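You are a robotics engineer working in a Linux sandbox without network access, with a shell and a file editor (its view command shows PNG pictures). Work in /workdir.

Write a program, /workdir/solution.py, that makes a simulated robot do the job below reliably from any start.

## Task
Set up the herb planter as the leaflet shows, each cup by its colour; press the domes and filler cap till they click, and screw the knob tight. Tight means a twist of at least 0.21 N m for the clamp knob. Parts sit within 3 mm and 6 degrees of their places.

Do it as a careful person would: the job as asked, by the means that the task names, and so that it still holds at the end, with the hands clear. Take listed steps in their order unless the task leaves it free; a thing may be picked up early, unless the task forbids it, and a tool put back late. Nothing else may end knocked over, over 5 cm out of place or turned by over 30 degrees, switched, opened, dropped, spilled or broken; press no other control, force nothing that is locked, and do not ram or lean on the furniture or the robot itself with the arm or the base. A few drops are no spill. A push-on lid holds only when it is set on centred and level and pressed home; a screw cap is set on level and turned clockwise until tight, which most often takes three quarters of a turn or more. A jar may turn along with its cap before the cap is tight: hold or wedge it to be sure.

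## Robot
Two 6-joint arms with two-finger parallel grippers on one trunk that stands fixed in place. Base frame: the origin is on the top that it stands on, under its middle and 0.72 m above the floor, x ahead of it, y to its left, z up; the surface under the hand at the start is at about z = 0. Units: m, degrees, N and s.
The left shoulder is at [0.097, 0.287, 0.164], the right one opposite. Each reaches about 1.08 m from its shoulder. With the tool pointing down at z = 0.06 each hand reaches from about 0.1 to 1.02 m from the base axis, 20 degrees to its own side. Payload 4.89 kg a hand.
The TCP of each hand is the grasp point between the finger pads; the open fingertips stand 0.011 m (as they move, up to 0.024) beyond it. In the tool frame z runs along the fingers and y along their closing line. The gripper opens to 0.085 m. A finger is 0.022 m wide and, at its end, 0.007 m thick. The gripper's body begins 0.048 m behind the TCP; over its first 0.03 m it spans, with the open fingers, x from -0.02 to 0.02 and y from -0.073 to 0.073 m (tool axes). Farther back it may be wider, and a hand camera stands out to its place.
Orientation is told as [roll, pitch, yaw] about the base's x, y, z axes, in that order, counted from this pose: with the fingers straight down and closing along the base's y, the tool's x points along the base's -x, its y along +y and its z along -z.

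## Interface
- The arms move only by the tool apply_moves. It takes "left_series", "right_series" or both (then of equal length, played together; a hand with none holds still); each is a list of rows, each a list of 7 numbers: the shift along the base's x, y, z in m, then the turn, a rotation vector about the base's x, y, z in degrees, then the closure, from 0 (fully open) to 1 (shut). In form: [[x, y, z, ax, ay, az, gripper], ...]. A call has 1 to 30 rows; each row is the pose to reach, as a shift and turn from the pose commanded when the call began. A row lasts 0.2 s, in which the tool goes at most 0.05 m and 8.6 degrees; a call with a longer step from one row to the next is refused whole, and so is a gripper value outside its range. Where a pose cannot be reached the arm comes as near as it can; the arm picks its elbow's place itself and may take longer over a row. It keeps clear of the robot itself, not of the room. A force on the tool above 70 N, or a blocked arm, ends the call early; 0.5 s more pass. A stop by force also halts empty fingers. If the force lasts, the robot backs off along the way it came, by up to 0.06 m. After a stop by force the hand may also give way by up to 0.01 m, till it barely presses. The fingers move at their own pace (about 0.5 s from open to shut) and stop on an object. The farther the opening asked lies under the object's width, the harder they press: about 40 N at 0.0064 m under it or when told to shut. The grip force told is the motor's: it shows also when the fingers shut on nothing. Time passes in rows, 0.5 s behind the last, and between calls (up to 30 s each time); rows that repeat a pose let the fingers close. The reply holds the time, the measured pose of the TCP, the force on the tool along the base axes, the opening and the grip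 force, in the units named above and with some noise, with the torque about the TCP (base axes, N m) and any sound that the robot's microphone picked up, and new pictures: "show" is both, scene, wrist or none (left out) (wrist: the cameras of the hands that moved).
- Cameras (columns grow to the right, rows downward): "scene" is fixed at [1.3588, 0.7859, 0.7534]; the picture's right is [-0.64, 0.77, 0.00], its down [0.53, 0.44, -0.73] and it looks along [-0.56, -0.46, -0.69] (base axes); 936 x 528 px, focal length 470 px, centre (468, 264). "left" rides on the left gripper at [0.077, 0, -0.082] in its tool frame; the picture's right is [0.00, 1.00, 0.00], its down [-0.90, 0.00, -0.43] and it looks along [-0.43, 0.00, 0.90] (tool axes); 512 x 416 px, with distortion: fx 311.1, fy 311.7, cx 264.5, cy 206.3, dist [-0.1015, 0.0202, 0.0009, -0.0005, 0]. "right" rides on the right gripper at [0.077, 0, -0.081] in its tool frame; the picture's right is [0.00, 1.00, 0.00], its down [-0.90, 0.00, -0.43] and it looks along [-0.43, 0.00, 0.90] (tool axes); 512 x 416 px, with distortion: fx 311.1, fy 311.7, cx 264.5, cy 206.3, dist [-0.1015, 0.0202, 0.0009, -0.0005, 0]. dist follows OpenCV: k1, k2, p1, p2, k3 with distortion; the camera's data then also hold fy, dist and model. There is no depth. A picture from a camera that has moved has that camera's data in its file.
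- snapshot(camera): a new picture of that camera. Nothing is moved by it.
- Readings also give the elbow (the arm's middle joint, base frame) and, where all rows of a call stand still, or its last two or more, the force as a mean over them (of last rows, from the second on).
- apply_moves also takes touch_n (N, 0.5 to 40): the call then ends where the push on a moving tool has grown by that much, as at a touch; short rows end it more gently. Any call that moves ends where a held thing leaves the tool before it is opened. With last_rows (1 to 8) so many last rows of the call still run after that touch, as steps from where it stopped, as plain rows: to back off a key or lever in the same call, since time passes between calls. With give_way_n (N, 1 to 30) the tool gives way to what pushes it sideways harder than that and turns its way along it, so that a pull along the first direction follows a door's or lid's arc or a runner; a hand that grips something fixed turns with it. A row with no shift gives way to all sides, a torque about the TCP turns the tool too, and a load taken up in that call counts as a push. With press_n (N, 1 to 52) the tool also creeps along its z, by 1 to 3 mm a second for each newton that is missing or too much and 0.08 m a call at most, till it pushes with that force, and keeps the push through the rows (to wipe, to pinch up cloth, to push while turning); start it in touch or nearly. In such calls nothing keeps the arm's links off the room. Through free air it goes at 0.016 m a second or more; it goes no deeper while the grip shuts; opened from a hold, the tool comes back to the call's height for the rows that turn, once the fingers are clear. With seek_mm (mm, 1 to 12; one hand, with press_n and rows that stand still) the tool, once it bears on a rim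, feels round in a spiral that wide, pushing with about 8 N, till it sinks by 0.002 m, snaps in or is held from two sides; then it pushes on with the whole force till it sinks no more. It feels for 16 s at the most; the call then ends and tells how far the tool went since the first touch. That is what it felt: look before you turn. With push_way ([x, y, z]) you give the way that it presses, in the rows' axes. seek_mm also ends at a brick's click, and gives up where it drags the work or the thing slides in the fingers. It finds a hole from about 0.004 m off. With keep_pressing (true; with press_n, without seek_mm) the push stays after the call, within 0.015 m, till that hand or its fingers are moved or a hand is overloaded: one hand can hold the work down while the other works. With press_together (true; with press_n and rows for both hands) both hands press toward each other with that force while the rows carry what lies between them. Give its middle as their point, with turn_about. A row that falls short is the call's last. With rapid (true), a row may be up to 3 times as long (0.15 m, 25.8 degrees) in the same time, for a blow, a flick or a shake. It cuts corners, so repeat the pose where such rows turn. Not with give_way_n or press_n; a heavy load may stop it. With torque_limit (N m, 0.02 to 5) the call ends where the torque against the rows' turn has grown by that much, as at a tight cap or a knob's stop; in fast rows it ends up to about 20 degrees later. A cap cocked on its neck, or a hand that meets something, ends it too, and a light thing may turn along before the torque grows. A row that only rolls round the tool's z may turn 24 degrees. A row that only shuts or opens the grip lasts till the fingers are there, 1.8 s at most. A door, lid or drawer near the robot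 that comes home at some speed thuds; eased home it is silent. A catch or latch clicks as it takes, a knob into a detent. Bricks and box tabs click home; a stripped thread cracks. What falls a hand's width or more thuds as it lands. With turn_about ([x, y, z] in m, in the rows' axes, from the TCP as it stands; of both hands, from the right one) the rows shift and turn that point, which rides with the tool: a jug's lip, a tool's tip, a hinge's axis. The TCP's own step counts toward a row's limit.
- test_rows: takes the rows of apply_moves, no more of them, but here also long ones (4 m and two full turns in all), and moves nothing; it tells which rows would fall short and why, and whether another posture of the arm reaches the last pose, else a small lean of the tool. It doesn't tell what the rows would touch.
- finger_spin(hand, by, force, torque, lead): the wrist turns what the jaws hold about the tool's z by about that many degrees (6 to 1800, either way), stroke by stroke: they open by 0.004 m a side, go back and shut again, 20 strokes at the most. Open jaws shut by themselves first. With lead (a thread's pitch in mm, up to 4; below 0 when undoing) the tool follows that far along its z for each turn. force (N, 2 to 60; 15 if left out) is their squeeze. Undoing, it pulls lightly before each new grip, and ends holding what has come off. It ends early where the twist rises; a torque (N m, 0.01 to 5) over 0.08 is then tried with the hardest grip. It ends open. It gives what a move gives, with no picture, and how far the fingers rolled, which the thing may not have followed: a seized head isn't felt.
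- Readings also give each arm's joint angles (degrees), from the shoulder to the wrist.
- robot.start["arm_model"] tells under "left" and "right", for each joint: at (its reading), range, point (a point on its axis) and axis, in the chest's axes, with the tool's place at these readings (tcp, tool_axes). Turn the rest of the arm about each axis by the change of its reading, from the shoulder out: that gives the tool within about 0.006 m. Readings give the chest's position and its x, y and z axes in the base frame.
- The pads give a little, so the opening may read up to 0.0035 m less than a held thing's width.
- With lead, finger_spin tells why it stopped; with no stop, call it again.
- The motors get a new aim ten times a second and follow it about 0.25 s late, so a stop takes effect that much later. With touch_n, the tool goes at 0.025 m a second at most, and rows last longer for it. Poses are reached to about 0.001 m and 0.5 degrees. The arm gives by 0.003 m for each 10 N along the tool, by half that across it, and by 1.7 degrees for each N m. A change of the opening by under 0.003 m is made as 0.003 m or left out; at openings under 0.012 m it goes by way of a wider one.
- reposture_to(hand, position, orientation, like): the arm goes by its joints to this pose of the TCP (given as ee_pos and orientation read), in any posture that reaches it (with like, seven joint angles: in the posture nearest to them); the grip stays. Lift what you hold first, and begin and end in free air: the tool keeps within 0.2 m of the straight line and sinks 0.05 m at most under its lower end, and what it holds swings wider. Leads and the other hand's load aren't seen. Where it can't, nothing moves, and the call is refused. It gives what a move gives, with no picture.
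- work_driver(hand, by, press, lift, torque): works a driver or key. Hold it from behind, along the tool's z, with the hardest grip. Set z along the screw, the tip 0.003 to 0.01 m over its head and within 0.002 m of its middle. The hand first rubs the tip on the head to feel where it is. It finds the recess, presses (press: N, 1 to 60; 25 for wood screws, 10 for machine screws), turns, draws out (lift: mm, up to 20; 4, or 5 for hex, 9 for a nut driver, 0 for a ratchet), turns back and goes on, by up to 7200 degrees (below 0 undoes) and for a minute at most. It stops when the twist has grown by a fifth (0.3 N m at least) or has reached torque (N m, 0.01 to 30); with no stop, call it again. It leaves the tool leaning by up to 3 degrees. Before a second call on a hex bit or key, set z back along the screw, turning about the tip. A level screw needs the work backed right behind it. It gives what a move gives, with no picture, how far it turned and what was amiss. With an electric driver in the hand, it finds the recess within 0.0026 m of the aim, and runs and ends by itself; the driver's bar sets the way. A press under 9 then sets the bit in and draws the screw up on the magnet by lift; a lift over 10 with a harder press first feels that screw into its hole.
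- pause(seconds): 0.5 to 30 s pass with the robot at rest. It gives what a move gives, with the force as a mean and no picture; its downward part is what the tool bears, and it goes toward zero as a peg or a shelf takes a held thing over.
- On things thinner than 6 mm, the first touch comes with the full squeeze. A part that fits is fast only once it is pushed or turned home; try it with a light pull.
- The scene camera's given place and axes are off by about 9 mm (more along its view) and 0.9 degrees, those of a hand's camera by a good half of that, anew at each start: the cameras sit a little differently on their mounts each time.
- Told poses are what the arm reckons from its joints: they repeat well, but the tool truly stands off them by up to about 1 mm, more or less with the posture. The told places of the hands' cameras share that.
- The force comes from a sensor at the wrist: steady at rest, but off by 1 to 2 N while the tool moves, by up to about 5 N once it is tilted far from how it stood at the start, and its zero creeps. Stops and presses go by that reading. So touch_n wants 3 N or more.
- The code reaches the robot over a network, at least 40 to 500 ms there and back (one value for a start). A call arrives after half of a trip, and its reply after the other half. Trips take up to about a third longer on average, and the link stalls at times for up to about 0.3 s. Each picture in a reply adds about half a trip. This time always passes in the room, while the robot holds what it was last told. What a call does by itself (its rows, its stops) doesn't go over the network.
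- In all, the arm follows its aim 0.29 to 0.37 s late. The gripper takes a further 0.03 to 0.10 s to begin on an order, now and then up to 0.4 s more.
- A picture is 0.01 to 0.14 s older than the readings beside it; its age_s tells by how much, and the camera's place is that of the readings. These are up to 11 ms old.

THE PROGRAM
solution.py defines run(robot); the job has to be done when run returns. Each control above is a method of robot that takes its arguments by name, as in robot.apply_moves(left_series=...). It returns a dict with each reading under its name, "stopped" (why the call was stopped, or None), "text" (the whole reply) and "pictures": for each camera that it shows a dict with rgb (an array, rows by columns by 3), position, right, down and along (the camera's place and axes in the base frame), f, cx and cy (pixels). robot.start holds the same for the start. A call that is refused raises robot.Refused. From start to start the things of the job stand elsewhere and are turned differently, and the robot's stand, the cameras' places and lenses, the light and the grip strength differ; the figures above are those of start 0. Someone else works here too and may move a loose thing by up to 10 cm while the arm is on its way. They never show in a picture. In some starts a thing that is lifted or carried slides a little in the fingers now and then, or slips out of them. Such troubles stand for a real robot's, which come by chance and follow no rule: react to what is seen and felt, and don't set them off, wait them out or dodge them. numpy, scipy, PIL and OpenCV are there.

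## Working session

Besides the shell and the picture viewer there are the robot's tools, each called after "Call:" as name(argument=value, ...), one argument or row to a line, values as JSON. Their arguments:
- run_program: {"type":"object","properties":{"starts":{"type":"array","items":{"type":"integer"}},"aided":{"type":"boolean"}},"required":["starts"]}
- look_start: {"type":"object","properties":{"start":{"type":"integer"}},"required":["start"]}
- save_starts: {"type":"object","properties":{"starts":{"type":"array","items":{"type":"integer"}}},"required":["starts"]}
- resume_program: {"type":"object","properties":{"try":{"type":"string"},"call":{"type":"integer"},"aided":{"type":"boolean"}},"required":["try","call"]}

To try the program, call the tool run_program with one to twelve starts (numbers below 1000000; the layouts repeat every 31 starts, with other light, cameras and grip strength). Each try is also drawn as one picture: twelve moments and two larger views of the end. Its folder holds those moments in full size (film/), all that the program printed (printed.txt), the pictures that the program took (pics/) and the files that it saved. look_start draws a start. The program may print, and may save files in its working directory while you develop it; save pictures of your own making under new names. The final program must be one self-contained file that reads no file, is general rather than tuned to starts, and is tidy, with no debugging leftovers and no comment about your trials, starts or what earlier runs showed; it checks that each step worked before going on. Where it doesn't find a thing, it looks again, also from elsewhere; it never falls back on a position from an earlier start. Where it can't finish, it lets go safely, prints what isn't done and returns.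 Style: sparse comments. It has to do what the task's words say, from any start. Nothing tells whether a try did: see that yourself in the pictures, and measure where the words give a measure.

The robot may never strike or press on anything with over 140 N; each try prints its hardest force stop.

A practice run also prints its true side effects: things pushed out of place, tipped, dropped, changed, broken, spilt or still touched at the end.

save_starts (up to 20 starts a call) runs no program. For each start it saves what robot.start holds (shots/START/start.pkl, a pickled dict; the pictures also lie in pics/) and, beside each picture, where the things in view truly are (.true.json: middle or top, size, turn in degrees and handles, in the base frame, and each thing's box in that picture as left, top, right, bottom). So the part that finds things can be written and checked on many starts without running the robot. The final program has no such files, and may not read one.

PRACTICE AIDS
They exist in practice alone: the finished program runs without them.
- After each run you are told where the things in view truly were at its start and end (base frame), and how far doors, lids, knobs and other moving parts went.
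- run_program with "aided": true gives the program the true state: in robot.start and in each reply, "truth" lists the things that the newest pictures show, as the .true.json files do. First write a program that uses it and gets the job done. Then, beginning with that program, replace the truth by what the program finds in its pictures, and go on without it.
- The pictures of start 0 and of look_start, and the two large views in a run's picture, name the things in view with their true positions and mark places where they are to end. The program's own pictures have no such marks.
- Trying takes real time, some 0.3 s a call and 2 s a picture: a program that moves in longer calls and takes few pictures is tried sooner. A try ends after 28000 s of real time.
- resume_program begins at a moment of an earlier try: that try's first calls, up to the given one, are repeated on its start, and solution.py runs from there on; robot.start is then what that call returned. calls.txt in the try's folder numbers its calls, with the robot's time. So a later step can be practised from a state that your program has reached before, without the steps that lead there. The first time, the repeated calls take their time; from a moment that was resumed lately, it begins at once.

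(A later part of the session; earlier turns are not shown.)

View /workdir/v/m2.png

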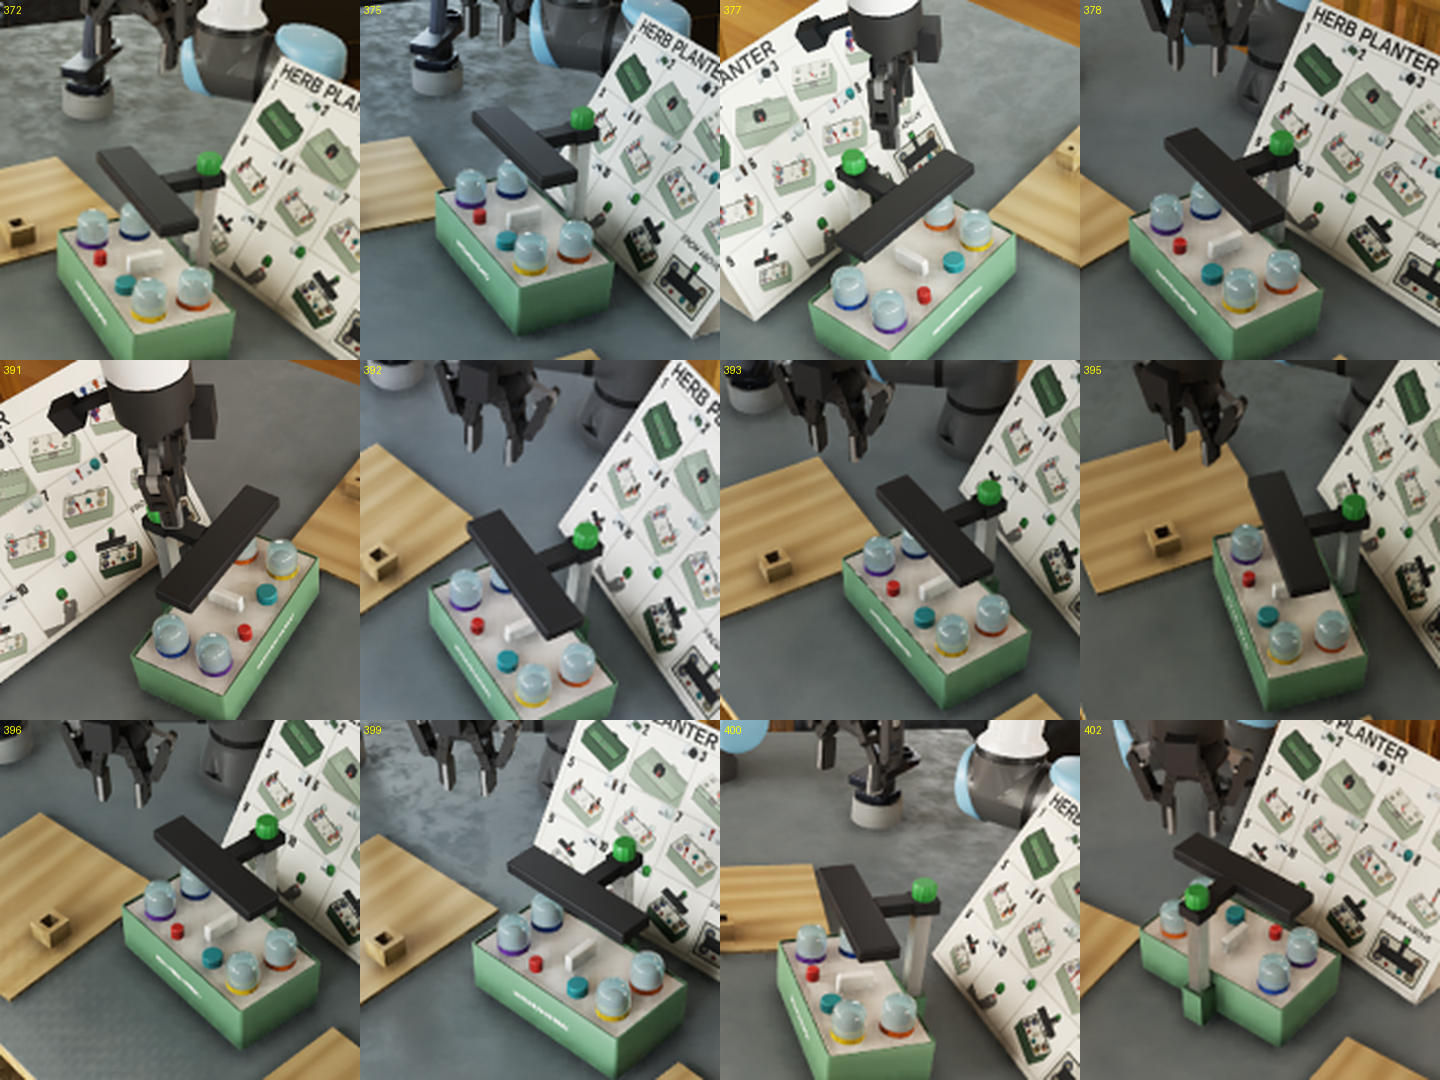

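View /workdir/v/m.png

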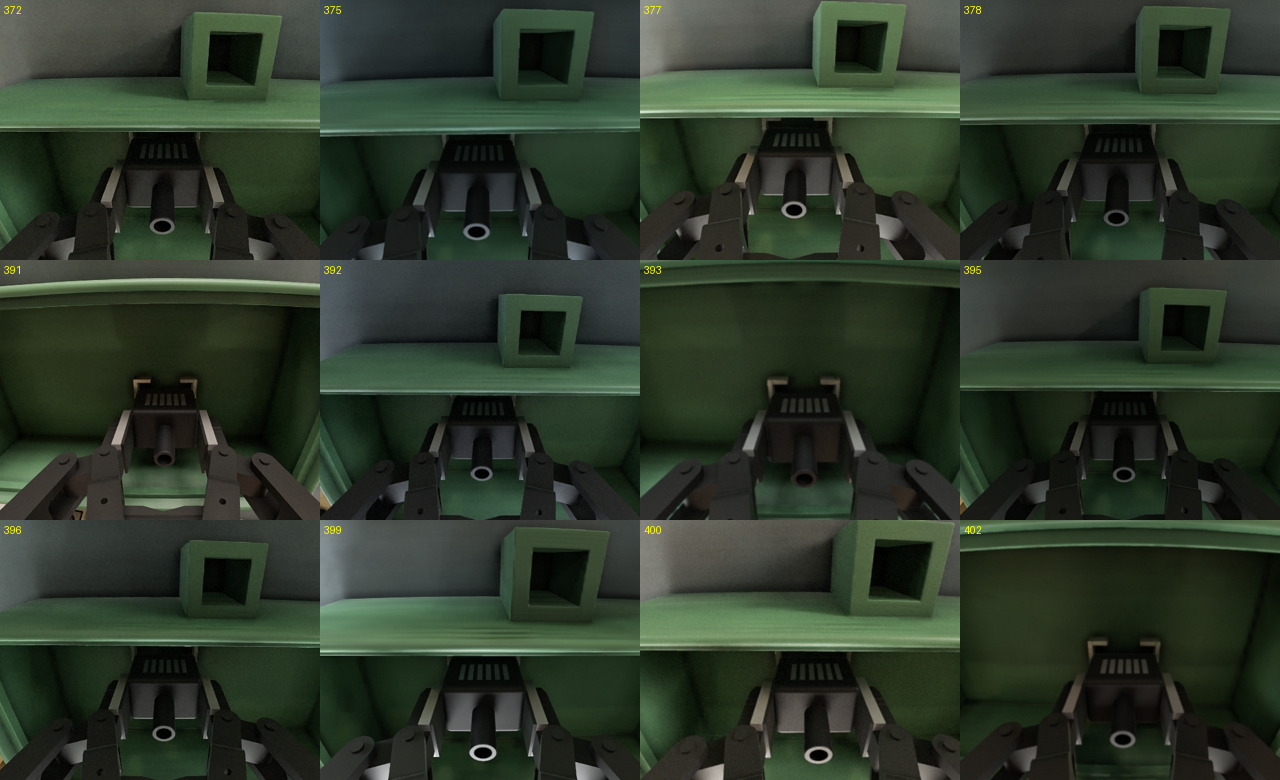

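Call:
run_program(
  starts=[404,405,407,410,411,413,416,417,425,428,429,432],
)

```text
start 404: the program ran to its end; ended at 1264 s after 583 calls; force stops 0; side effects: none; picture: runs/027_start404/film.png
truly, at the start (base frame, m): planter tank middle [0.498, 0.332, 0.04], turned 40.0 degrees; water pump middle [0.745, 0.227, 0.029], turned 32.0 degrees; planter deck middle [0.211, 0.111, 0.023], turned -155.0 degrees; purple pod cup middle [0.799, 0.508, 0.036], turned 49.0 degrees; seed pellet middle [0.927, 0.49, 0.039], turned -13.0 degrees; yellow pod cup middle [0.682, 0.405, 0.036], turned 127.0 degrees; seed pellet middle [0.813, 0.408, 0.039], turned 49.0 degrees; orange pod cup middle [0.799, 0.633, 0.036], turned -156.0 degrees; seed pellet middle [0.856, 0.458, 0.039], turned 49.0 degrees; blue pod cup middle [0.77, 0.448, 0.036], turned 77.0 degrees; seed pellet middle [0.929, 0.644, 0.031], turned 106.0 degrees; level stick middle [0.64, 0.497, 0.012], turned 23.0 degrees; lamp post middle [0.424, 0.095, 0.108], turned 45.0 degrees; grow lamp middle [0.407, -0.067, 0.017], turned -141.0 degrees; clear dome middle [0.587, 0.193, 0.018], turned -173.0 degrees; clear dome middle [0.865, 0.362, 0.026], turned 49.0 degrees
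truly, at the end (base frame, m): planter tank middle [0.498, 0.333, 0.04], turned 40.0 degrees; planter deck middle [0.509, 0.319, 0.087], turned 40.0 degrees; purple pod cup middle [0.463, 0.238, 0.065], turned 77.0 degrees; seed pellet middle [0.597, 0.352, 0.072], turned -19.0 degrees; yellow pod cup middle [0.598, 0.352, 0.065], turned 121.0 degrees; seed pellet middle [0.422, 0.287, 0.072], turned 42.0 degrees; orange pod cup middle [0.557, 0.401, 0.065], turned -175.0 degrees; seed pellet middle [0.557, 0.401, 0.072], turned 58.0 degrees; blue pod cup middle [0.422, 0.288, 0.065], turned 55.0 degrees; seed pellet middle [0.464, 0.238, 0.072], turned 79.0 degrees; level stick middle [0.512, 0.263, 0.061], turned -5.0 degrees; lamp post middle [0.454, 0.386, 0.12], turned 40.0 degrees; grow lamp middle [0.485, 0.348, 0.198], turned 39.0 degrees; clear dome middle [0.422, 0.288, 0.104], turned -178.0 degrees; clear dome middle [0.598, 0.352, 0.104], turned 58.0 degrees; clear dome middle [0.557, 0.401, 0.104], turned -81.0 degrees
Setback: the deck doesn't go in
The knob is tight at 0.30 N m.
Done.

start 405: the program ran to its end; ended at 1194 s after 510 calls; force stops 0; side effects: none; picture: runs/027_start405/film.png
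truly, at the start (base frame, m): planter tank middle [0.501, 0.412, 0.04], turned 45.0 degrees; water pump middle [0.692, 0.523, 0.037], turned 25.0 degrees; planter deck middle [0.214, 0.189, 0.022], turned -142.0 degrees; purple pod cup middle [0.817, 0.595, 0.036], turned 45.0 degrees; seed pellet middle [0.745, 0.26, 0.031], turned -49.0 degrees; yellow pod cup middle [0.69, 0.417, 0.028], turned -136.0 degrees; seed pellet middle [0.824, 0.494, 0.039], turned 45.0 degrees; orange pod cup middle [0.864, 0.641, 0.036], turned 45.0 degrees; seed pellet middle [0.871, 0.541, 0.039], turned 45.0 degrees; blue pod cup middle [0.77, 0.548, 0.036], turned 45.0 degrees; seed pellet middle [0.817, 0.318, 0.031], turned 130.0 degrees; level stick middle [0.942, 0.444, 0.012], turned 45.0 degrees; lamp post middle [0.444, 0.158, 0.108], turned 46.0 degrees; grow lamp middle [0.403, 0.049, 0.017], turned 46.0 degrees; clear dome middle [1.056, 0.598, 0.018], turned 108.0 degrees; clear dome middle [0.567, 0.211, 0.018], turned 89.0 degrees
truly, at the end (base frame, m): planter tank middle [0.501, 0.412, 0.04], turned 45.0 degrees; planter deck middle [0.513, 0.4, 0.087], turned 45.0 degrees; purple pod cup middle [0.474, 0.315, 0.065], turned 44.0 degrees; seed pellet middle [0.427, 0.361, 0.072], turned -37.0 degrees; yellow pod cup middle [0.598, 0.438, 0.065], turned -121.0 degrees; seed pellet middle [0.598, 0.437, 0.072], turned 41.0 degrees; orange pod cup middle [0.553, 0.485, 0.065], turned 44.0 degrees; seed pellet middle [0.474, 0.315, 0.072], turned 34.0 degrees; blue pod cup middle [0.428, 0.361, 0.065], turned 44.0 degrees; seed pellet middle [0.554, 0.485, 0.072], turned 149.0 degrees; level stick middle [0.52, 0.345, 0.061], turned -164.0 degrees; lamp post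 middle [0.453, 0.46, 0.12], turned 45.0 degrees; grow lamp middle [0.486, 0.425, 0.198], turned 43.0 degrees; clear dome middle [0.474, 0.315, 0.104], turned 160.0 degrees; clear dome middle [0.428, 0.361, 0.104], turned 90.0 degrees; clear dome middle [0.598, 0.438, 0.104], turned -149.0 degrees
The knob is tight at 0.29 N m.
Done.

start 407: the program ran to its end; ended at 1737 s after 787 calls; force stops 0; side effects: none; picture: runs/027_start407/film.png
truly, at the start (base frame, m): planter tank middle [0.571, 0.338, 0.04], turned 46.0 degrees; water pump middle [0.696, 0.475, 0.037], turned 134.0 degrees; planter deck middle [0.321, 0.041, 0.023], turned -137.0 degrees; purple pod cup middle [0.881, 0.523, 0.036], turned 45.0 degrees; seed pellet middle [0.905, 0.686, 0.031], turned 161.0 degrees; yellow pod cup middle [0.787, 0.43, 0.036], turned 45.0 degrees; seed pellet middle [0.888, 0.423, 0.039], turned 45.0 degrees; orange pod cup middle [1.012, 0.674, 0.028], turned -10.0 degrees; seed pellet middle [0.935, 0.47, 0.039], turned 45.0 degrees; blue pod cup middle [0.834, 0.477, 0.036], turned 45.0 degrees; seed pellet middle [0.886, 0.345, 0.039], turned -176.0 degrees; level stick middle [0.839, 0.693, 0.007], turned -37.0 degrees; lamp post middle [0.51, 0.086, 0.108], turned 58.0 degrees; grow lamp middle [0.492, -0.03, 0.017], turned 58.0 degrees; clear dome middle [0.698, 0.198, 0.018], turned -32.0 degrees; clear dome middle [0.953, 0.295, 0.018], turned -5.0 degrees
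truly, at the end (base frame, m): planter tank middle [0.575, 0.335, 0.04], turned 45.0 degrees; planter deck middle [0.588, 0.323, 0.087], turned 45.0 degrees; purple pod cup middle [0.548, 0.24, 0.065], turned 30.0 degrees; seed pellet middle [0.549, 0.239, 0.072], turned 130.0 degrees; yellow pod cup middle [0.673, 0.362, 0.065], turned 31.0 degrees; seed pellet middle [0.503, 0.283, 0.072], turned 45.0 degrees; orange pod cup middle [0.628, 0.408, 0.065], turned -117.0 degrees; seed pellet middle [0.673, 0.361, 0.072], turned 31.0 degrees; blue pod cup middle [0.503, 0.284, 0.065], turned 15.0 degrees; seed pellet middle [0.629, 0.409, 0.072], turned -158.0 degrees; level stick middle [0.595, 0.267, 0.061], turned -120.0 degrees; lamp post middle [0.527, 0.385, 0.12], turned 135.0 degrees; grow lamp middle [0.562, 0.351, 0.198], turned 44.0 degrees; clear dome middle [0.503, 0.284, 0.104], turned -17.0 degrees; clear dome middle [0.673, 0.362, 0.104], turned 10.0 degrees; clear dome middle [0.628, 0.408, 0.104], turned 80.0 degrees
Setback: the pump is gone
Setback: the pump slipped out
Setback: the deck doesn't go in
Setback: the deck isn't on its seat
Setback: the cap slipped out
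Setback: the cap or the tank isn't to be seen
The knob is tight at 0.29 N m.
Done.

start 410: the program ran to its end; ended at 1026 s after 470 calls; force stops 0; side effects: none; picture: runs/027_start410/film.png
truly, at the start (base frame, m): planter tank middle [0.522, 0.341, 0.04], turned -40.0 degrees; water pump middle [0.735, 0.559, 0.037], turned -153.0 degrees; planter deck middle [0.326, 0.148, 0.023], turned 39.0 degrees; purple pod cup middle [0.843, 0.544, 0.036], turned 45.0 degrees; seed pellet middle [0.711, 0.231, 0.031], turned -100.0 degrees; yellow pod cup middle [0.75, 0.451, 0.036], turned 45.0 degrees; seed pellet middle [0.85, 0.443, 0.039], turned 45.0 degrees; orange pod cup middle [0.815, 0.835, 0.028], turned -178.0 degrees; seed pellet middle [0.897, 0.49, 0.039], turned 45.0 degrees; blue pod cup middle [0.796, 0.497, 0.036], turned 45.0 degrees; seed pellet middle [0.942, 0.392, 0.039], turned -104.0 degrees; level stick middle [0.73, 0.356, 0.007], turned 44.0 degrees; lamp post middle [0.46, 0.123, 0.108], turned 39.0 degrees; grow lamp middle [0.406, 0.019, 0.017], turned 39.0 degrees; clear dome middle [0.617, 0.141, 0.018], turned -161.0 degrees; clear dome middle [0.719, 0.136, 0.018], turned -26.0 degrees
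truly, at the end (base frame, m): planter tank middle [0.522, 0.341, 0.04], turned -40.0 degrees; planter deck middle [0.511, 0.327, 0.087], turned -40.0 degrees; purple pod cup middle [0.424, 0.359, 0.065], turned 50.0 degrees; seed pellet middle [0.465, 0.408, 0.072], turned -78.0 degrees; yellow pod cup middle [0.558, 0.246, 0.065], turned 50.0 degrees; seed pellet middle [0.6, 0.296, 0.072], turned 31.0 degrees; orange pod cup middle [0.6, 0.296, 0.065], turned 143.0 degrees; seed pellet middle [0.559, 0.245, 0.072], turned 27.0 degrees; blue pod cup middle [0.464, 0.408, 0.065], turned 49.0 degrees; seed pellet middle [0.424, 0.359, 0.072], turned -100.0 degrees; level stick middle [0.457, 0.316, 0.061], turned 140.0 degrees; lamp post middle [0.566, 0.393, 0.12], turned 50.0 degrees; grow lamp middle [0.534, 0.357, 0.198], turned -42.0 degrees; clear dome middle [0.464, 0.408, 0.104], turned -126.0 degrees; clear dome middle [0.6, 0.296, 0.104], turned -36.0 degrees; clear dome middle [0.424, 0.359, 0.104], turned 68.0 degrees
The knob is tight at 0.28 N m.
Done.

start 411: the program ran to its end; ended at 1267 s after 571 calls; force stops 0; side effects: none; picture: runs/027_start411/film.png
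truly, at the start (base frame, m): planter tank middle [0.543, 0.352, 0.04], turned 44.0 degrees; water pump middle [0.706, 0.286, 0.029], turned -127.0 degrees; planter deck middle [0.301, 0.055, 0.023], turned 78.0 degrees; purple pod cup middle [0.881, 0.512, 0.036], turned 45.0 degrees; seed pellet middle [0.885, 0.606, 0.039], turned 147.0 degrees; yellow pod cup middle [0.8, 0.386, 0.036], turned 153.0 degrees; seed pellet middle [0.889, 0.412, 0.039], turned 45.0 degrees; orange pod cup middle [0.981, 0.719, 0.028], turned -174.0 degrees; seed pellet middle [0.935, 0.459, 0.039], turned 45.0 degrees; blue pod cup middle [0.835, 0.465, 0.036], turned 45.0 degrees; seed pellet middle [0.784, 0.727, 0.031], turned -77.0 degrees; level stick middle [0.765, 0.336, 0.007], turned 180.0 degrees; lamp post middle [0.524, 0.057, 0.108], turned 45.0 degrees; grow lamp middle [0.48, -0.052, 0.017], turned 45.0 degrees; clear dome middle [0.791, 0.257, 0.018], turned 172.0 degrees; clear dome middle [0.646, 0.117, 0.018], turned 150.0 degrees
truly, at the end (base frame, m): planter tank middle [0.543, 0.352, 0.04], turned 44.0 degrees; planter deck middle [0.555, 0.34, 0.087], turned 44.0 degrees; purple pod cup middle [0.513, 0.256, 0.065], turned 14.0 degrees; seed pellet middle [0.64, 0.377, 0.072], turned 132.0 degrees; yellow pod cup middle [0.641, 0.377, 0.065], turned 166.0 degrees; seed pellet middle [0.597, 0.423, 0.072], turned 44.0 degrees; orange pod cup middle [0.597, 0.423, 0.065], turned 154.0 degrees; seed pellet middle [0.513, 0.256, 0.072], turned 30.0 degrees; blue pod cup middle [0.469, 0.302, 0.065], turned 17.0 degrees; seed pellet middle [0.468, 0.302, 0.072], turned -103.0 degrees; level stick middle [0.561, 0.284, 0.061], turned -136.0 degrees; lamp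 post middle [0.495, 0.401, 0.12], turned 44.0 degrees; grow lamp middle [0.529, 0.366, 0.198], turned 43.0 degrees; clear dome middle [0.641, 0.377, 0.104], turned 171.0 degrees; clear dome middle [0.469, 0.302, 0.104], turned 149.0 degrees; clear dome middle [0.513, 0.256, 0.104], turned -62.0 degrees
Setback: the arm finds no free way
Setback: the pellet slipped out
Setback: the dome doesn't click
The knob is tight at 0.30 N m.
Done.

start 413: the program ran to its end; ended at 1117 s after 533 calls; force stops 0; side effects: none; picture: runs/027_start413/film.png
truly, at the start (base frame, m): planter tank middle [0.561, 0.347, 0.04], turned 45.0 degrees; water pump middle [0.832, 0.698, 0.029], turned -18.0 degrees; planter deck middle [0.369, 0.113, 0.023], turned 34.0 degrees; purple pod cup middle [0.888, 0.524, 0.036], turned 45.0 degrees; seed pellet middle [0.716, 0.139, 0.031], turned 98.0 degrees; yellow pod cup middle [0.696, 0.541, 0.019], turned -86.0 degrees; seed pellet middle [0.895, 0.423, 0.039], turned 45.0 degrees; orange pod cup middle [0.959, 0.588, 0.036], turned -30.0 degrees; seed pellet middle [0.941, 0.47, 0.039], turned 45.0 degrees; blue pod cup middle [0.841, 0.477, 0.036], turned 45.0 degrees; seed pellet middle [1.025, 0.492, 0.039], turned -163.0 degrees; level stick middle [0.77, 0.569, 0.012], turned 88.0 degrees; lamp post middle [0.5, 0.074, 0.108], turned 34.0 degrees; grow lamp middle [0.436, -0.024, 0.017], turned 34.0 degrees; clear dome middle [1.014, 0.417, 0.026], turned 2.0 degrees; clear dome middle [0.873, 0.226, 0.018], turned -130.0 degrees
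truly, at the end (base frame, m): planter tank middle [0.561, 0.347, 0.04], turned 45.0 degrees; planter deck middle [0.574, 0.335, 0.087], turned 45.0 degrees; purple pod cup middle [0.535, 0.249, 0.065], turned -36.0 degrees; seed pellet middle [0.488, 0.295, 0.072], turned 108.0 degrees; yellow pod cup middle [0.659, 0.375, 0.065], turned -1.0 degrees; seed pellet middle [0.613, 0.419, 0.072], turned 45.0 degrees; orange pod cup middle [0.613, 0.419, 0.065], turned -87.0 degrees; seed pellet middle [0.66, 0.376, 0.072], turned 23.0 degrees; blue pod cup middle [0.489, 0.295, 0.065], turned 18.0 degrees; seed pellet middle [0.535, 0.249, 0.072], turned 166.0 degrees; level stick middle [0.581, 0.279, 0.061], turned 120.0 degrees; lamp post middle [0.512, 0.395, 0.12], turned 45.0 degrees; grow lamp middle [0.546, 0.36, 0.198], turned 44.0 degrees; clear dome middle [0.659, 0.375, 0.104], turned -6.0 degrees; clear dome middle [0.613, 0.419, 0.104], turned -113.0 degrees; clear dome middle [0.535, 0.249, 0.104], turned -24.0 degrees
Setback: the purple isn't gripped well
The knob is tight at 0.37 N m.
Done.

start 416: the program ran to its end; ended at 1462 s after 654 calls; force stops 0; side effects: none; picture: runs/027_start416/film.png
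truly, at the start (base frame, m): planter tank middle [0.566, 0.345, 0.04], turned 37.0 degrees; water pump middle [0.598, 0.126, 0.029], turned -36.0 degrees; planter deck middle [0.339, 0.039, 0.023], turned 55.0 degrees; purple pod cup middle [0.888, 0.524, 0.036], turned 45.0 degrees; seed pellet middle [0.689, 0.183, 0.031], turned -68.0 degrees; yellow pod cup middle [0.667, 0.678, 0.028], turned 23.0 degrees; seed pellet middle [0.895, 0.423, 0.039], turned 45.0 degrees; orange pod cup middle [0.929, 0.607, 0.036], turned 41.0 degrees; seed pellet middle [0.941, 0.47, 0.039], turned 45.0 degrees; blue pod cup middle [0.841, 0.477, 0.036], turned 45.0 degrees; seed pellet middle [1.105, 0.472, 0.031], turned 116.0 degrees; level stick middle [0.723, 0.314, 0.007], turned 134.0 degrees; lamp post middle [0.497, 0.076, 0.108], turned 54.0 degrees; grow lamp middle [0.471, -0.038, 0.017], turned 54.0 degrees; clear dome middle [0.997, 0.656, 0.018], turned 30.0 degrees; clear dome middle [0.779, 0.261, 0.018], turned 29.0 degrees
truly, at the end (base frame, m): planter tank middle [0.566, 0.345, 0.04], turned 37.0 degrees; planter deck middle [0.576, 0.331, 0.087], turned 37.0 degrees; purple pod cup middle [0.526, 0.252, 0.065], turned 10.0 degrees; seed pellet middle [0.488, 0.303, 0.072], turned -57.0 degrees; yellow pod cup middle [0.666, 0.359, 0.065], turned -30.0 degrees; seed pellet middle [0.627, 0.41, 0.072], turned 46.0 degrees; orange pod cup middle [0.627, 0.41, 0.065], turned 32.0 degrees; seed pellet middle [0.667, 0.359, 0.072], turned 44.0 degrees; blue pod cup middle [0.488, 0.303, 0.065], turned 7.0 degrees; seed pellet middle [0.527, 0.253, 0.072], turned 39.0 degrees; level stick middle [0.577, 0.276, 0.061], turned -142.0 degrees; lamp post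 middle [0.524, 0.4, 0.12], turned 37.0 degrees; grow lamp middle [0.553, 0.36, 0.198], turned 36.0 degrees; clear dome middle [0.526, 0.252, 0.104], turned -2.0 degrees; clear dome middle [0.488, 0.303, 0.104], turned 36.0 degrees; clear dome middle [0.666, 0.359, 0.104], turned 46.0 degrees
Setback: the orange isn't gripped well
Setback: the orange can't be made out
Setback: the pellet has slid in the fingers
Setback: the pellet doesn't go in
Setback: the pellet doesn't go in
The knob is tight at 0.27 N m.
Done.

start 417: the program ran to its end; ended at 1201 s after 520 calls; force stops 0; side effects: none; picture: runs/027_start417/film.png
truly, at the start (base frame, m): planter tank middle [0.492, 0.42, 0.04], turned 45.0 degrees; water pump middle [0.514, 0.233, 0.029], turned 34.0 degrees; planter deck middle [0.242, 0.155, 0.023], turned -167.0 degrees; purple pod cup middle [0.817, 0.595, 0.036], turned 45.0 degrees; seed pellet middle [0.721, 0.366, 0.031], turned 32.0 degrees; yellow pod cup middle [0.673, 0.438, 0.018], turned -54.0 degrees; seed pellet middle [0.824, 0.494, 0.039], turned 45.0 degrees; orange pod cup middle [0.639, 0.778, 0.028], turned 148.0 degrees; seed pellet middle [0.871, 0.541, 0.039], turned 45.0 degrees; blue pod cup middle [0.77, 0.548, 0.036], turned 45.0 degrees; seed pellet middle [0.992, 0.507, 0.039], turned -23.0 degrees; level stick middle [0.679, 0.337, 0.007], turned 140.0 degrees; lamp post middle [0.453, 0.149, 0.108], turned 47.0 degrees; grow lamp middle [0.412, 0.039, 0.017], turned 47.0 degrees; clear dome middle [0.668, 0.713, 0.018], turned 145.0 degrees; clear dome middle [1.004, 0.603, 0.018], turned 9.0 degrees
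truly, at the end (base frame, m): planter tank middle [0.492, 0.421, 0.04], turned 45.0 degrees; planter deck middle [0.504, 0.409, 0.087], turned 45.0 degrees; purple pod cup middle [0.465, 0.323, 0.065], turned 30.0 degrees; seed pellet middle [0.42, 0.37, 0.072], turned 50.0 degrees; yellow pod cup middle [0.59, 0.449, 0.065], turned -91.0 degrees; seed pellet middle [0.543, 0.494, 0.072], turned 64.0 degrees; orange pod cup middle [0.543, 0.494, 0.065], turned 132.0 degrees; seed pellet middle [0.591, 0.448, 0.072], turned 48.0 degrees; blue pod cup middle [0.42, 0.369, 0.065], turned 44.0 degrees; seed pellet middle [0.466, 0.324, 0.072], turned -30.0 degrees; level stick middle [0.512, 0.354, 0.061], turned -135.0 degrees; lamp post middle [0.443, 0.469, 0.12], turned 45.0 degrees; grow lamp middle [0.476, 0.433, 0.198], turned 43.0 degrees; clear dome middle [0.42, 0.369, 0.104], turned 116.0 degrees; clear dome middle [0.465, 0.323, 0.104], turned 56.0 degrees; clear dome middle [0.59, 0.449, 0.104], turned 78.0 degrees
Setback: the dome isn't gripped well
The knob is tight at 0.36 N m.
Done.

start 425: the program ran to its end; ended at 1237 s after 561 calls; force stops 0; side effects: none; picture: runs/027_start425/film.png
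truly, at the start (base frame, m): planter tank middle [0.541, 0.384, 0.04], turned 54.0 degrees; water pump middle [0.679, 0.184, 0.029], turned 8.0 degrees; planter deck middle [0.333, 0.135, 0.023], turned 35.0 degrees; purple pod cup middle [0.852, 0.559, 0.036], turned 45.0 degrees; seed pellet middle [0.665, 0.312, 0.031], turned 152.0 degrees; yellow pod cup middle [0.619, 0.625, 0.028], turned 76.0 degrees; seed pellet middle [0.859, 0.459, 0.039], turned 45.0 degrees; orange pod cup middle [0.655, 0.722, 0.028], turned 113.0 degrees; seed pellet middle [0.906, 0.505, 0.039], turned 45.0 degrees; blue pod cup middle [0.806, 0.512, 0.036], turned 45.0 degrees; seed pellet middle [0.9, 0.755, 0.031], turned -17.0 degrees; level stick middle [0.718, 0.358, 0.007], turned 117.0 degrees; lamp post middle [0.485, 0.1, 0.108], turned 48.0 degrees; grow lamp middle [0.447, -0.011, 0.017], turned 48.0 degrees; clear dome middle [0.984, 0.433, 0.026], turned 77.0 degrees; clear dome middle [0.764, 0.23, 0.018], turned 86.0 degrees
truly, at the end (base frame, m): planter tank middle [0.541, 0.384, 0.04], turned 54.0 degrees; planter deck middle [0.556, 0.374, 0.087], turned 55.0 degrees; purple pod cup middle [0.531, 0.283, 0.065], turned -135.0 degrees; yellow pod cup middle [0.633, 0.427, 0.065], turned 85.0 degrees; seed pellet middle [0.581, 0.464, 0.072], turned 44.0 degrees; orange pod cup middle [0.581, 0.464, 0.065], turned 107.0 degrees; seed pellet middle [0.633, 0.426, 0.072], turned 55.0 degrees; blue pod cup middle [0.479, 0.32, 0.065], turned 54.0 degrees; seed pellet middle [0.53, 0.283, 0.072], turned -47.0 degrees; level stick middle [0.572, 0.32, 0.061], turned -124.0 degrees; lamp post middle [0.486, 0.424, 0.12], turned 54.0 degrees; grow lamp middle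 [0.525, 0.395, 0.198], turned 53.0 degrees; clear dome middle [0.581, 0.464, 0.104], turned 86.0 degrees; clear dome middle [0.479, 0.32, 0.104], turned 96.0 degrees; clear dome middle [0.633, 0.427, 0.104], turned 56.0 degrees; clear dome middle [0.531, 0.283, 0.104], turned 147.0 degrees
Setback: the purple slipped out
Setback: the purple isn't gripped well
The knob is tight at 0.32 N m.
Done.

start 428: the program ran to its end; ended at 1368 s after 636 calls; force stops 0; side effects: none; picture: runs/027_start428/film.png
truly, at the start (base frame, m): planter tank middle [0.546, 0.349, 0.04], turned 41.0 degrees; water pump middle [0.711, 0.579, 0.029], turned 56.0 degrees; planter deck middle [0.265, 0.135, 0.023], turned 89.0 degrees; purple pod cup middle [0.888, 0.524, 0.036], turned 45.0 degrees; seed pellet middle [0.967, 0.647, 0.031], turned 159.0 degrees; yellow pod cup middle [0.794, 0.43, 0.036], turned 45.0 degrees; seed pellet middle [0.895, 0.423, 0.039], turned 45.0 degrees; orange pod cup middle [0.934, 0.57, 0.036], turned 45.0 degrees; seed pellet middle [0.941, 0.47, 0.039], turned 45.0 degrees; blue pod cup middle [0.841, 0.477, 0.036], turned 45.0 degrees; seed pellet middle [1.017, 0.614, 0.031], turned 19.0 degrees; level stick middle [0.804, 0.317, 0.007], turned -20.0 degrees; lamp post middle [0.499, 0.115, 0.108], turned 45.0 degrees; grow lamp middle [0.457, -0.061, 0.017], turned -178.0 degrees; clear dome middle [0.692, 0.175, 0.018], turned 82.0 degrees; clear dome middle [0.85, 0.629, 0.026], turned 150.0 degrees
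truly, at the end (base frame, m): planter tank middle [0.546, 0.349, 0.04], turned 41.0 degrees; planter deck middle [0.557, 0.337, 0.087], turned 41.0 degrees; purple pod cup middle [0.511, 0.254, 0.065], turned -34.0 degrees; seed pellet middle [0.646, 0.371, 0.072], turned 139.0 degrees; yellow pod cup middle [0.645, 0.371, 0.065], turned 55.0 degrees; seed pellet middle [0.469, 0.303, 0.072], turned 43.0 degrees; orange pod cup middle [0.603, 0.419, 0.065], turned 39.0 degrees; seed pellet middle [0.602, 0.418, 0.072], turned 40.0 degrees; blue pod cup middle [0.47, 0.302, 0.065], turned 9.0 degrees; seed pellet middle [0.511, 0.254, 0.072], turned -13.0 degrees; level stick middle [0.56, 0.281, 0.061], turned -4.0 degrees; lamp post middle [0.5, 0.4, 0.12], turned 41.0 degrees; grow lamp middle [0.531, 0.362, 0.198], turned 40.0 degrees; clear dome middle [0.47, 0.302, 0.104], turned 78.0 degrees; clear dome middle [0.603, 0.419, 0.104], turned 146.0 degrees; clear dome middle [0.511, 0.254, 0.104], turned -179.0 degrees
Setback: the stick doesn't go in
Setback: the stick has slid in the fingers
Setback: the stick doesn't go in
The knob is tight at 0.29 N m.
Done.

start 429: the program ran to its end; ended at 1251 s after 490 calls; force stops 0; side effects: none; picture: runs/027_start429/film.png
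truly, at the start (base frame, m): planter tank middle [0.494, 0.333, 0.04], turned 40.0 degrees; water pump middle [0.67, 0.464, 0.037], turned -168.0 degrees; planter deck middle [0.204, 0.096, 0.023], turned -131.0 degrees; purple pod cup middle [0.817, 0.524, 0.036], turned 45.0 degrees; seed pellet middle [0.644, 0.143, 0.031], turned 96.0 degrees; yellow pod cup middle [0.72, 0.387, 0.036], turned 37.0 degrees; seed pellet middle [0.824, 0.423, 0.039], turned 45.0 degrees; orange pod cup middle [0.825, 0.696, 0.028], turned 138.0 degrees; seed pellet middle [0.871, 0.47, 0.039], turned 45.0 degrees; blue pod cup middle [0.77, 0.477, 0.036], turned 45.0 degrees; seed pellet middle [0.806, 0.253, 0.031], turned 12.0 degrees; level stick middle [0.738, 0.263, 0.007], turned 47.0 degrees; lamp post middle [0.415, 0.098, 0.108], turned 52.0 degrees; grow lamp middle [0.384, -0.015, 0.017], turned 52.0 degrees; clear dome middle [0.668, 0.206, 0.018], turned 34.0 degrees; clear dome middle [0.559, 0.525, 0.018], turned -103.0 degrees
truly, at the end (base frame, m): planter tank middle [0.494, 0.333, 0.04], turned 40.0 degrees; planter deck middle [0.505, 0.319, 0.087], turned 40.0 degrees; purple pod cup middle [0.458, 0.239, 0.065], turned 11.0 degrees; seed pellet middle [0.458, 0.239, 0.072], turned 107.0 degrees; yellow pod cup middle [0.593, 0.352, 0.065], turned 32.0 degrees; seed pellet middle [0.417, 0.287, 0.072], turned 40.0 degrees; orange pod cup middle [0.552, 0.4, 0.065], turned 118.0 degrees; seed pellet middle [0.593, 0.351, 0.072], turned 39.0 degrees; blue pod cup middle [0.417, 0.288, 0.065], turned 9.0 degrees; seed pellet middle [0.552, 0.4, 0.072], turned 37.0 degrees; level stick middle [0.506, 0.264, 0.061], turned 176.0 degrees; lamp post middle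 [0.451, 0.385, 0.12], turned 40.0 degrees; grow lamp middle [0.481, 0.348, 0.198], turned 38.0 degrees; clear dome middle [0.417, 0.288, 0.104], turned 44.0 degrees; clear dome middle [0.458, 0.239, 0.104], turned -141.0 degrees; clear dome middle [0.552, 0.4, 0.104], turned -124.0 degrees
Setback: the planter isn't where it was
Setback: the planter isn't where it was
Setback: the dome isn't gripped well
The knob is tight at 0.27 N m.
Done.

start 432: the program ran to its end; ended at 1381 s after 592 calls; force stops 0; side effects: none; picture: runs/027_start432/film.png
truly, at the start (base frame, m): planter tank middle [0.579, 0.422, 0.04], turned 50.0 degrees; water pump middle [0.595, 0.211, 0.029], turned -9.0 degrees; planter deck middle [0.302, 0.092, 0.023], turned 42.0 degrees; purple pod cup middle [0.898, 0.612, 0.036], turned -35.0 degrees; seed pellet middle [0.802, 0.253, 0.031], turned 122.0 degrees; yellow pod cup middle [0.794, 0.501, 0.036], turned 45.0 degrees; seed pellet middle [0.895, 0.494, 0.039], turned 45.0 degrees; orange pod cup middle [0.858, 0.789, 0.028], turned 9.0 degrees; seed pellet middle [0.941, 0.541, 0.039], turned 45.0 degrees; blue pod cup middle [0.841, 0.548, 0.036], turned 45.0 degrees; seed pellet middle [0.934, 0.36, 0.031], turned -167.0 degrees; level stick middle [0.76, 0.379, 0.007], turned 135.0 degrees; lamp post middle [0.513, 0.146, 0.108], turned 51.0 degrees; grow lamp middle [0.48, 0.034, 0.017], turned 51.0 degrees; clear dome middle [0.81, 0.342, 0.018], turned 32.0 degrees; clear dome middle [1.074, 0.539, 0.026], turned -173.0 degrees
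truly, at the end (base frame, m): planter tank middle [0.579, 0.423, 0.04], turned 50.0 degrees; planter deck middle [0.592, 0.412, 0.087], turned 50.0 degrees; purple pod cup middle [0.561, 0.324, 0.065], turned -90.0 degrees; seed pellet middle [0.512, 0.365, 0.072], turned 140.0 degrees; yellow pod cup middle [0.674, 0.459, 0.065], turned 20.0 degrees; seed pellet middle [0.625, 0.499, 0.072], turned 65.0 degrees; orange pod cup middle [0.625, 0.5, 0.065], turned 0.0 degrees; seed pellet middle [0.56, 0.325, 0.072], turned 44.0 degrees; blue pod cup middle [0.512, 0.366, 0.065], turned 25.0 degrees; seed pellet middle [0.673, 0.458, 0.072], turned -149.0 degrees; level stick middle [0.603, 0.358, 0.061], turned -131.0 degrees; lamp post middle [0.526, 0.467, 0.12], turned 50.0 degrees; grow lamp middle [0.562, 0.434, 0.198], turned 48.0 degrees; clear dome middle [0.512, 0.366, 0.104], turned 37.0 degrees; clear dome middle [0.674, 0.459, 0.104], turned -138.0 degrees; clear dome middle [0.625, 0.5, 0.104], turned 113.0 degrees
Setback: the deck doesn't go in
Setback: the dome isn't gripped well
The knob is tight at 0.29 N m.
Done.
```

```bash
cd /workdir && python v/ends2.py 027 && cat > v/p407.py <<'EOF'
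import glob
from PIL import Image,ImageDraw
fs=sorted(glob.glob('runs/027_start407/pics/*_left.png'))[15:63]
im=Image.new('RGB',(8*200,6*163))
for i,f in enumerate(fs):
    t=Image.open(f).convert('RGB').resize((200,163)); ImageDraw.Draw(t).text((4,4),f.split('/')[-1][:3],fill='yellow'); im.paste(t,(i%8*200,i//8*163))
im.save('v/m3.png')
EOF
python v/p407.py; cmp solution.py runs/027_start407/solution.py && echo same
```

```text
same
```

View /workdir/v/m2.png

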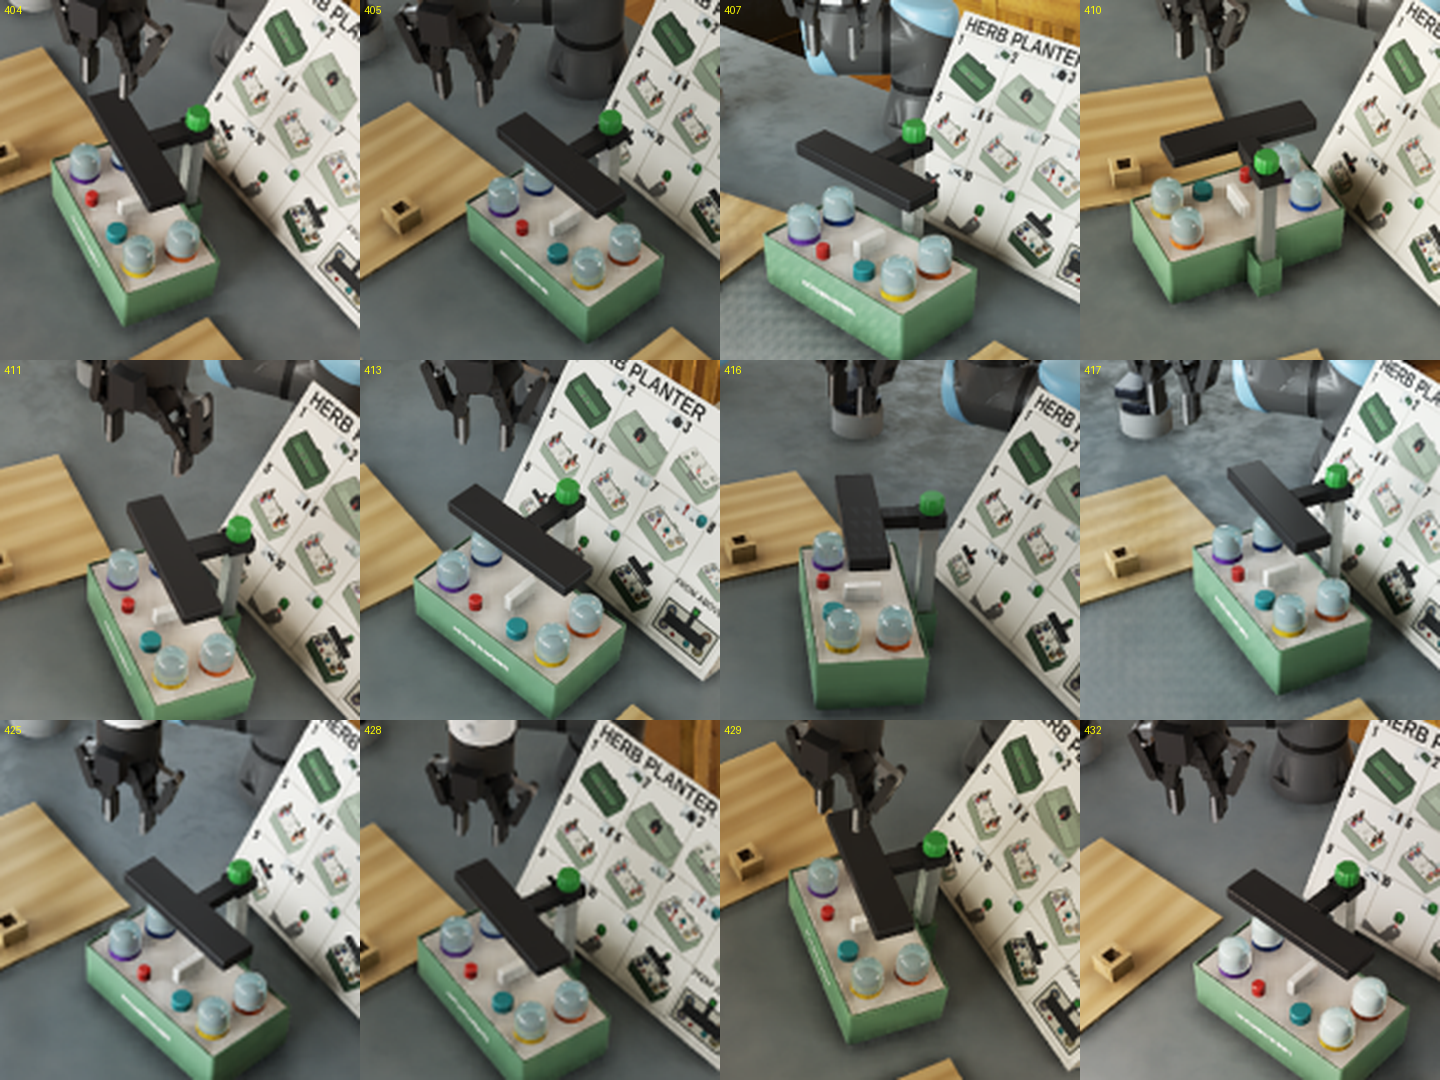

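View /workdir/v/m3.png

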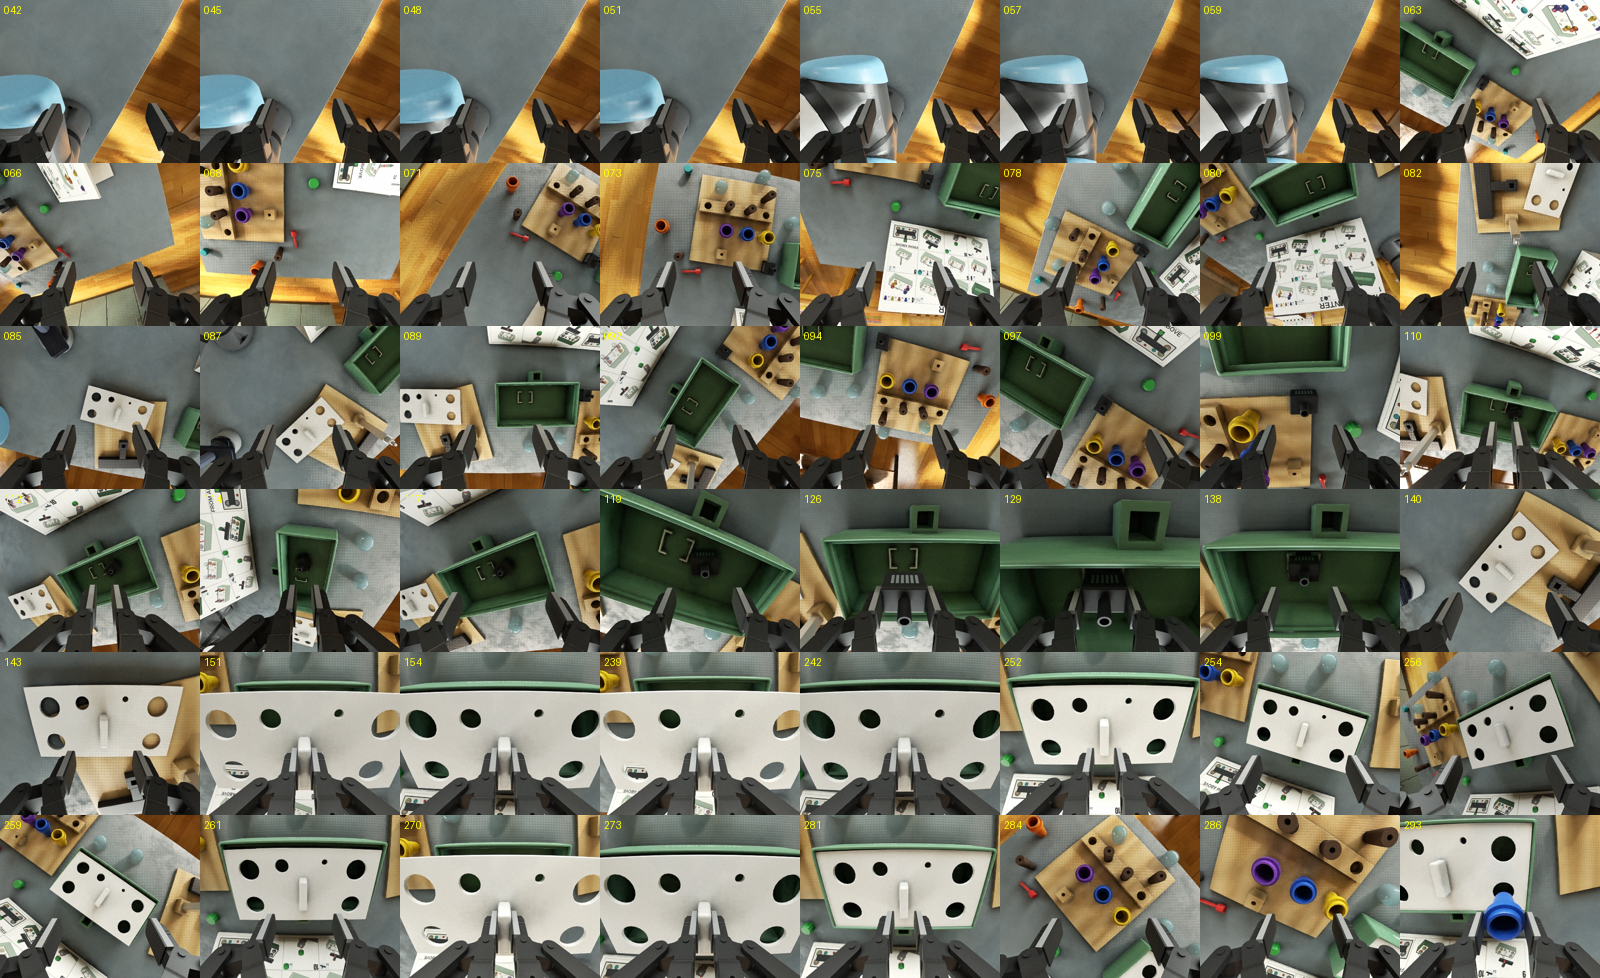

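```bash
cd /workdir && cat runs/02[67]_*/printed.txt | sort | uniq -c | sort -rn; grep -l "slipped out" runs/02[67]_*/printed.txt | wc -l; for r in runs/02[67]_*; do cmp -s solution.py $r/solution.py || echo differs $r; done; grep -c -E "open\(|pickle|truth" solution.py
```

```text
     24 Done.
      6 The knob is tight at 0.29 N m.
      5 The knob is tight at 0.30 N m.
      5 The knob is tight at 0.28 N m.
      4 The knob is tight at 0.27 N m.
      4 Setback: the arm finds no free way
      3 Setback: the purple isn't gripped well
      3 Setback: the planter isn't where it was
      3 Setback: the dome isn't gripped well
      3 Setback: the deck doesn't go in
      2 Setback: the stick doesn't go in
      2 Setback: the pellet doesn't go in
      2 Setback: the dome doesn't click
      2 Setback: the deck isn't gripped well
      1 The knob is tight at 0.37 N m.
      1 The knob is tight at 0.36 N m.
      1 The knob is tight at 0.35 N m.
      1 The knob is tight at 0.32 N m.
      1 Setback: the stick has slid in the fingers
      1 Setback: the purple slipped out
      1 Setback: the pump slipped out
      1 Setback: the pump is gone
      1 Setback: the pellet slipped out
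      1 Setback: the pellet has slid in the fingers
      1 Setback: the orange isn't gripped well
      1 Setback: the orange can't be made out
      1 Setback: the dome slipped out
      1 Setback: the deck isn't on its seat
      1 Setback: the cap slipped out
      1 Setback: the cap or the tank isn't to be seen
      1 Setback: the cap isn't gripped well
4
0
```

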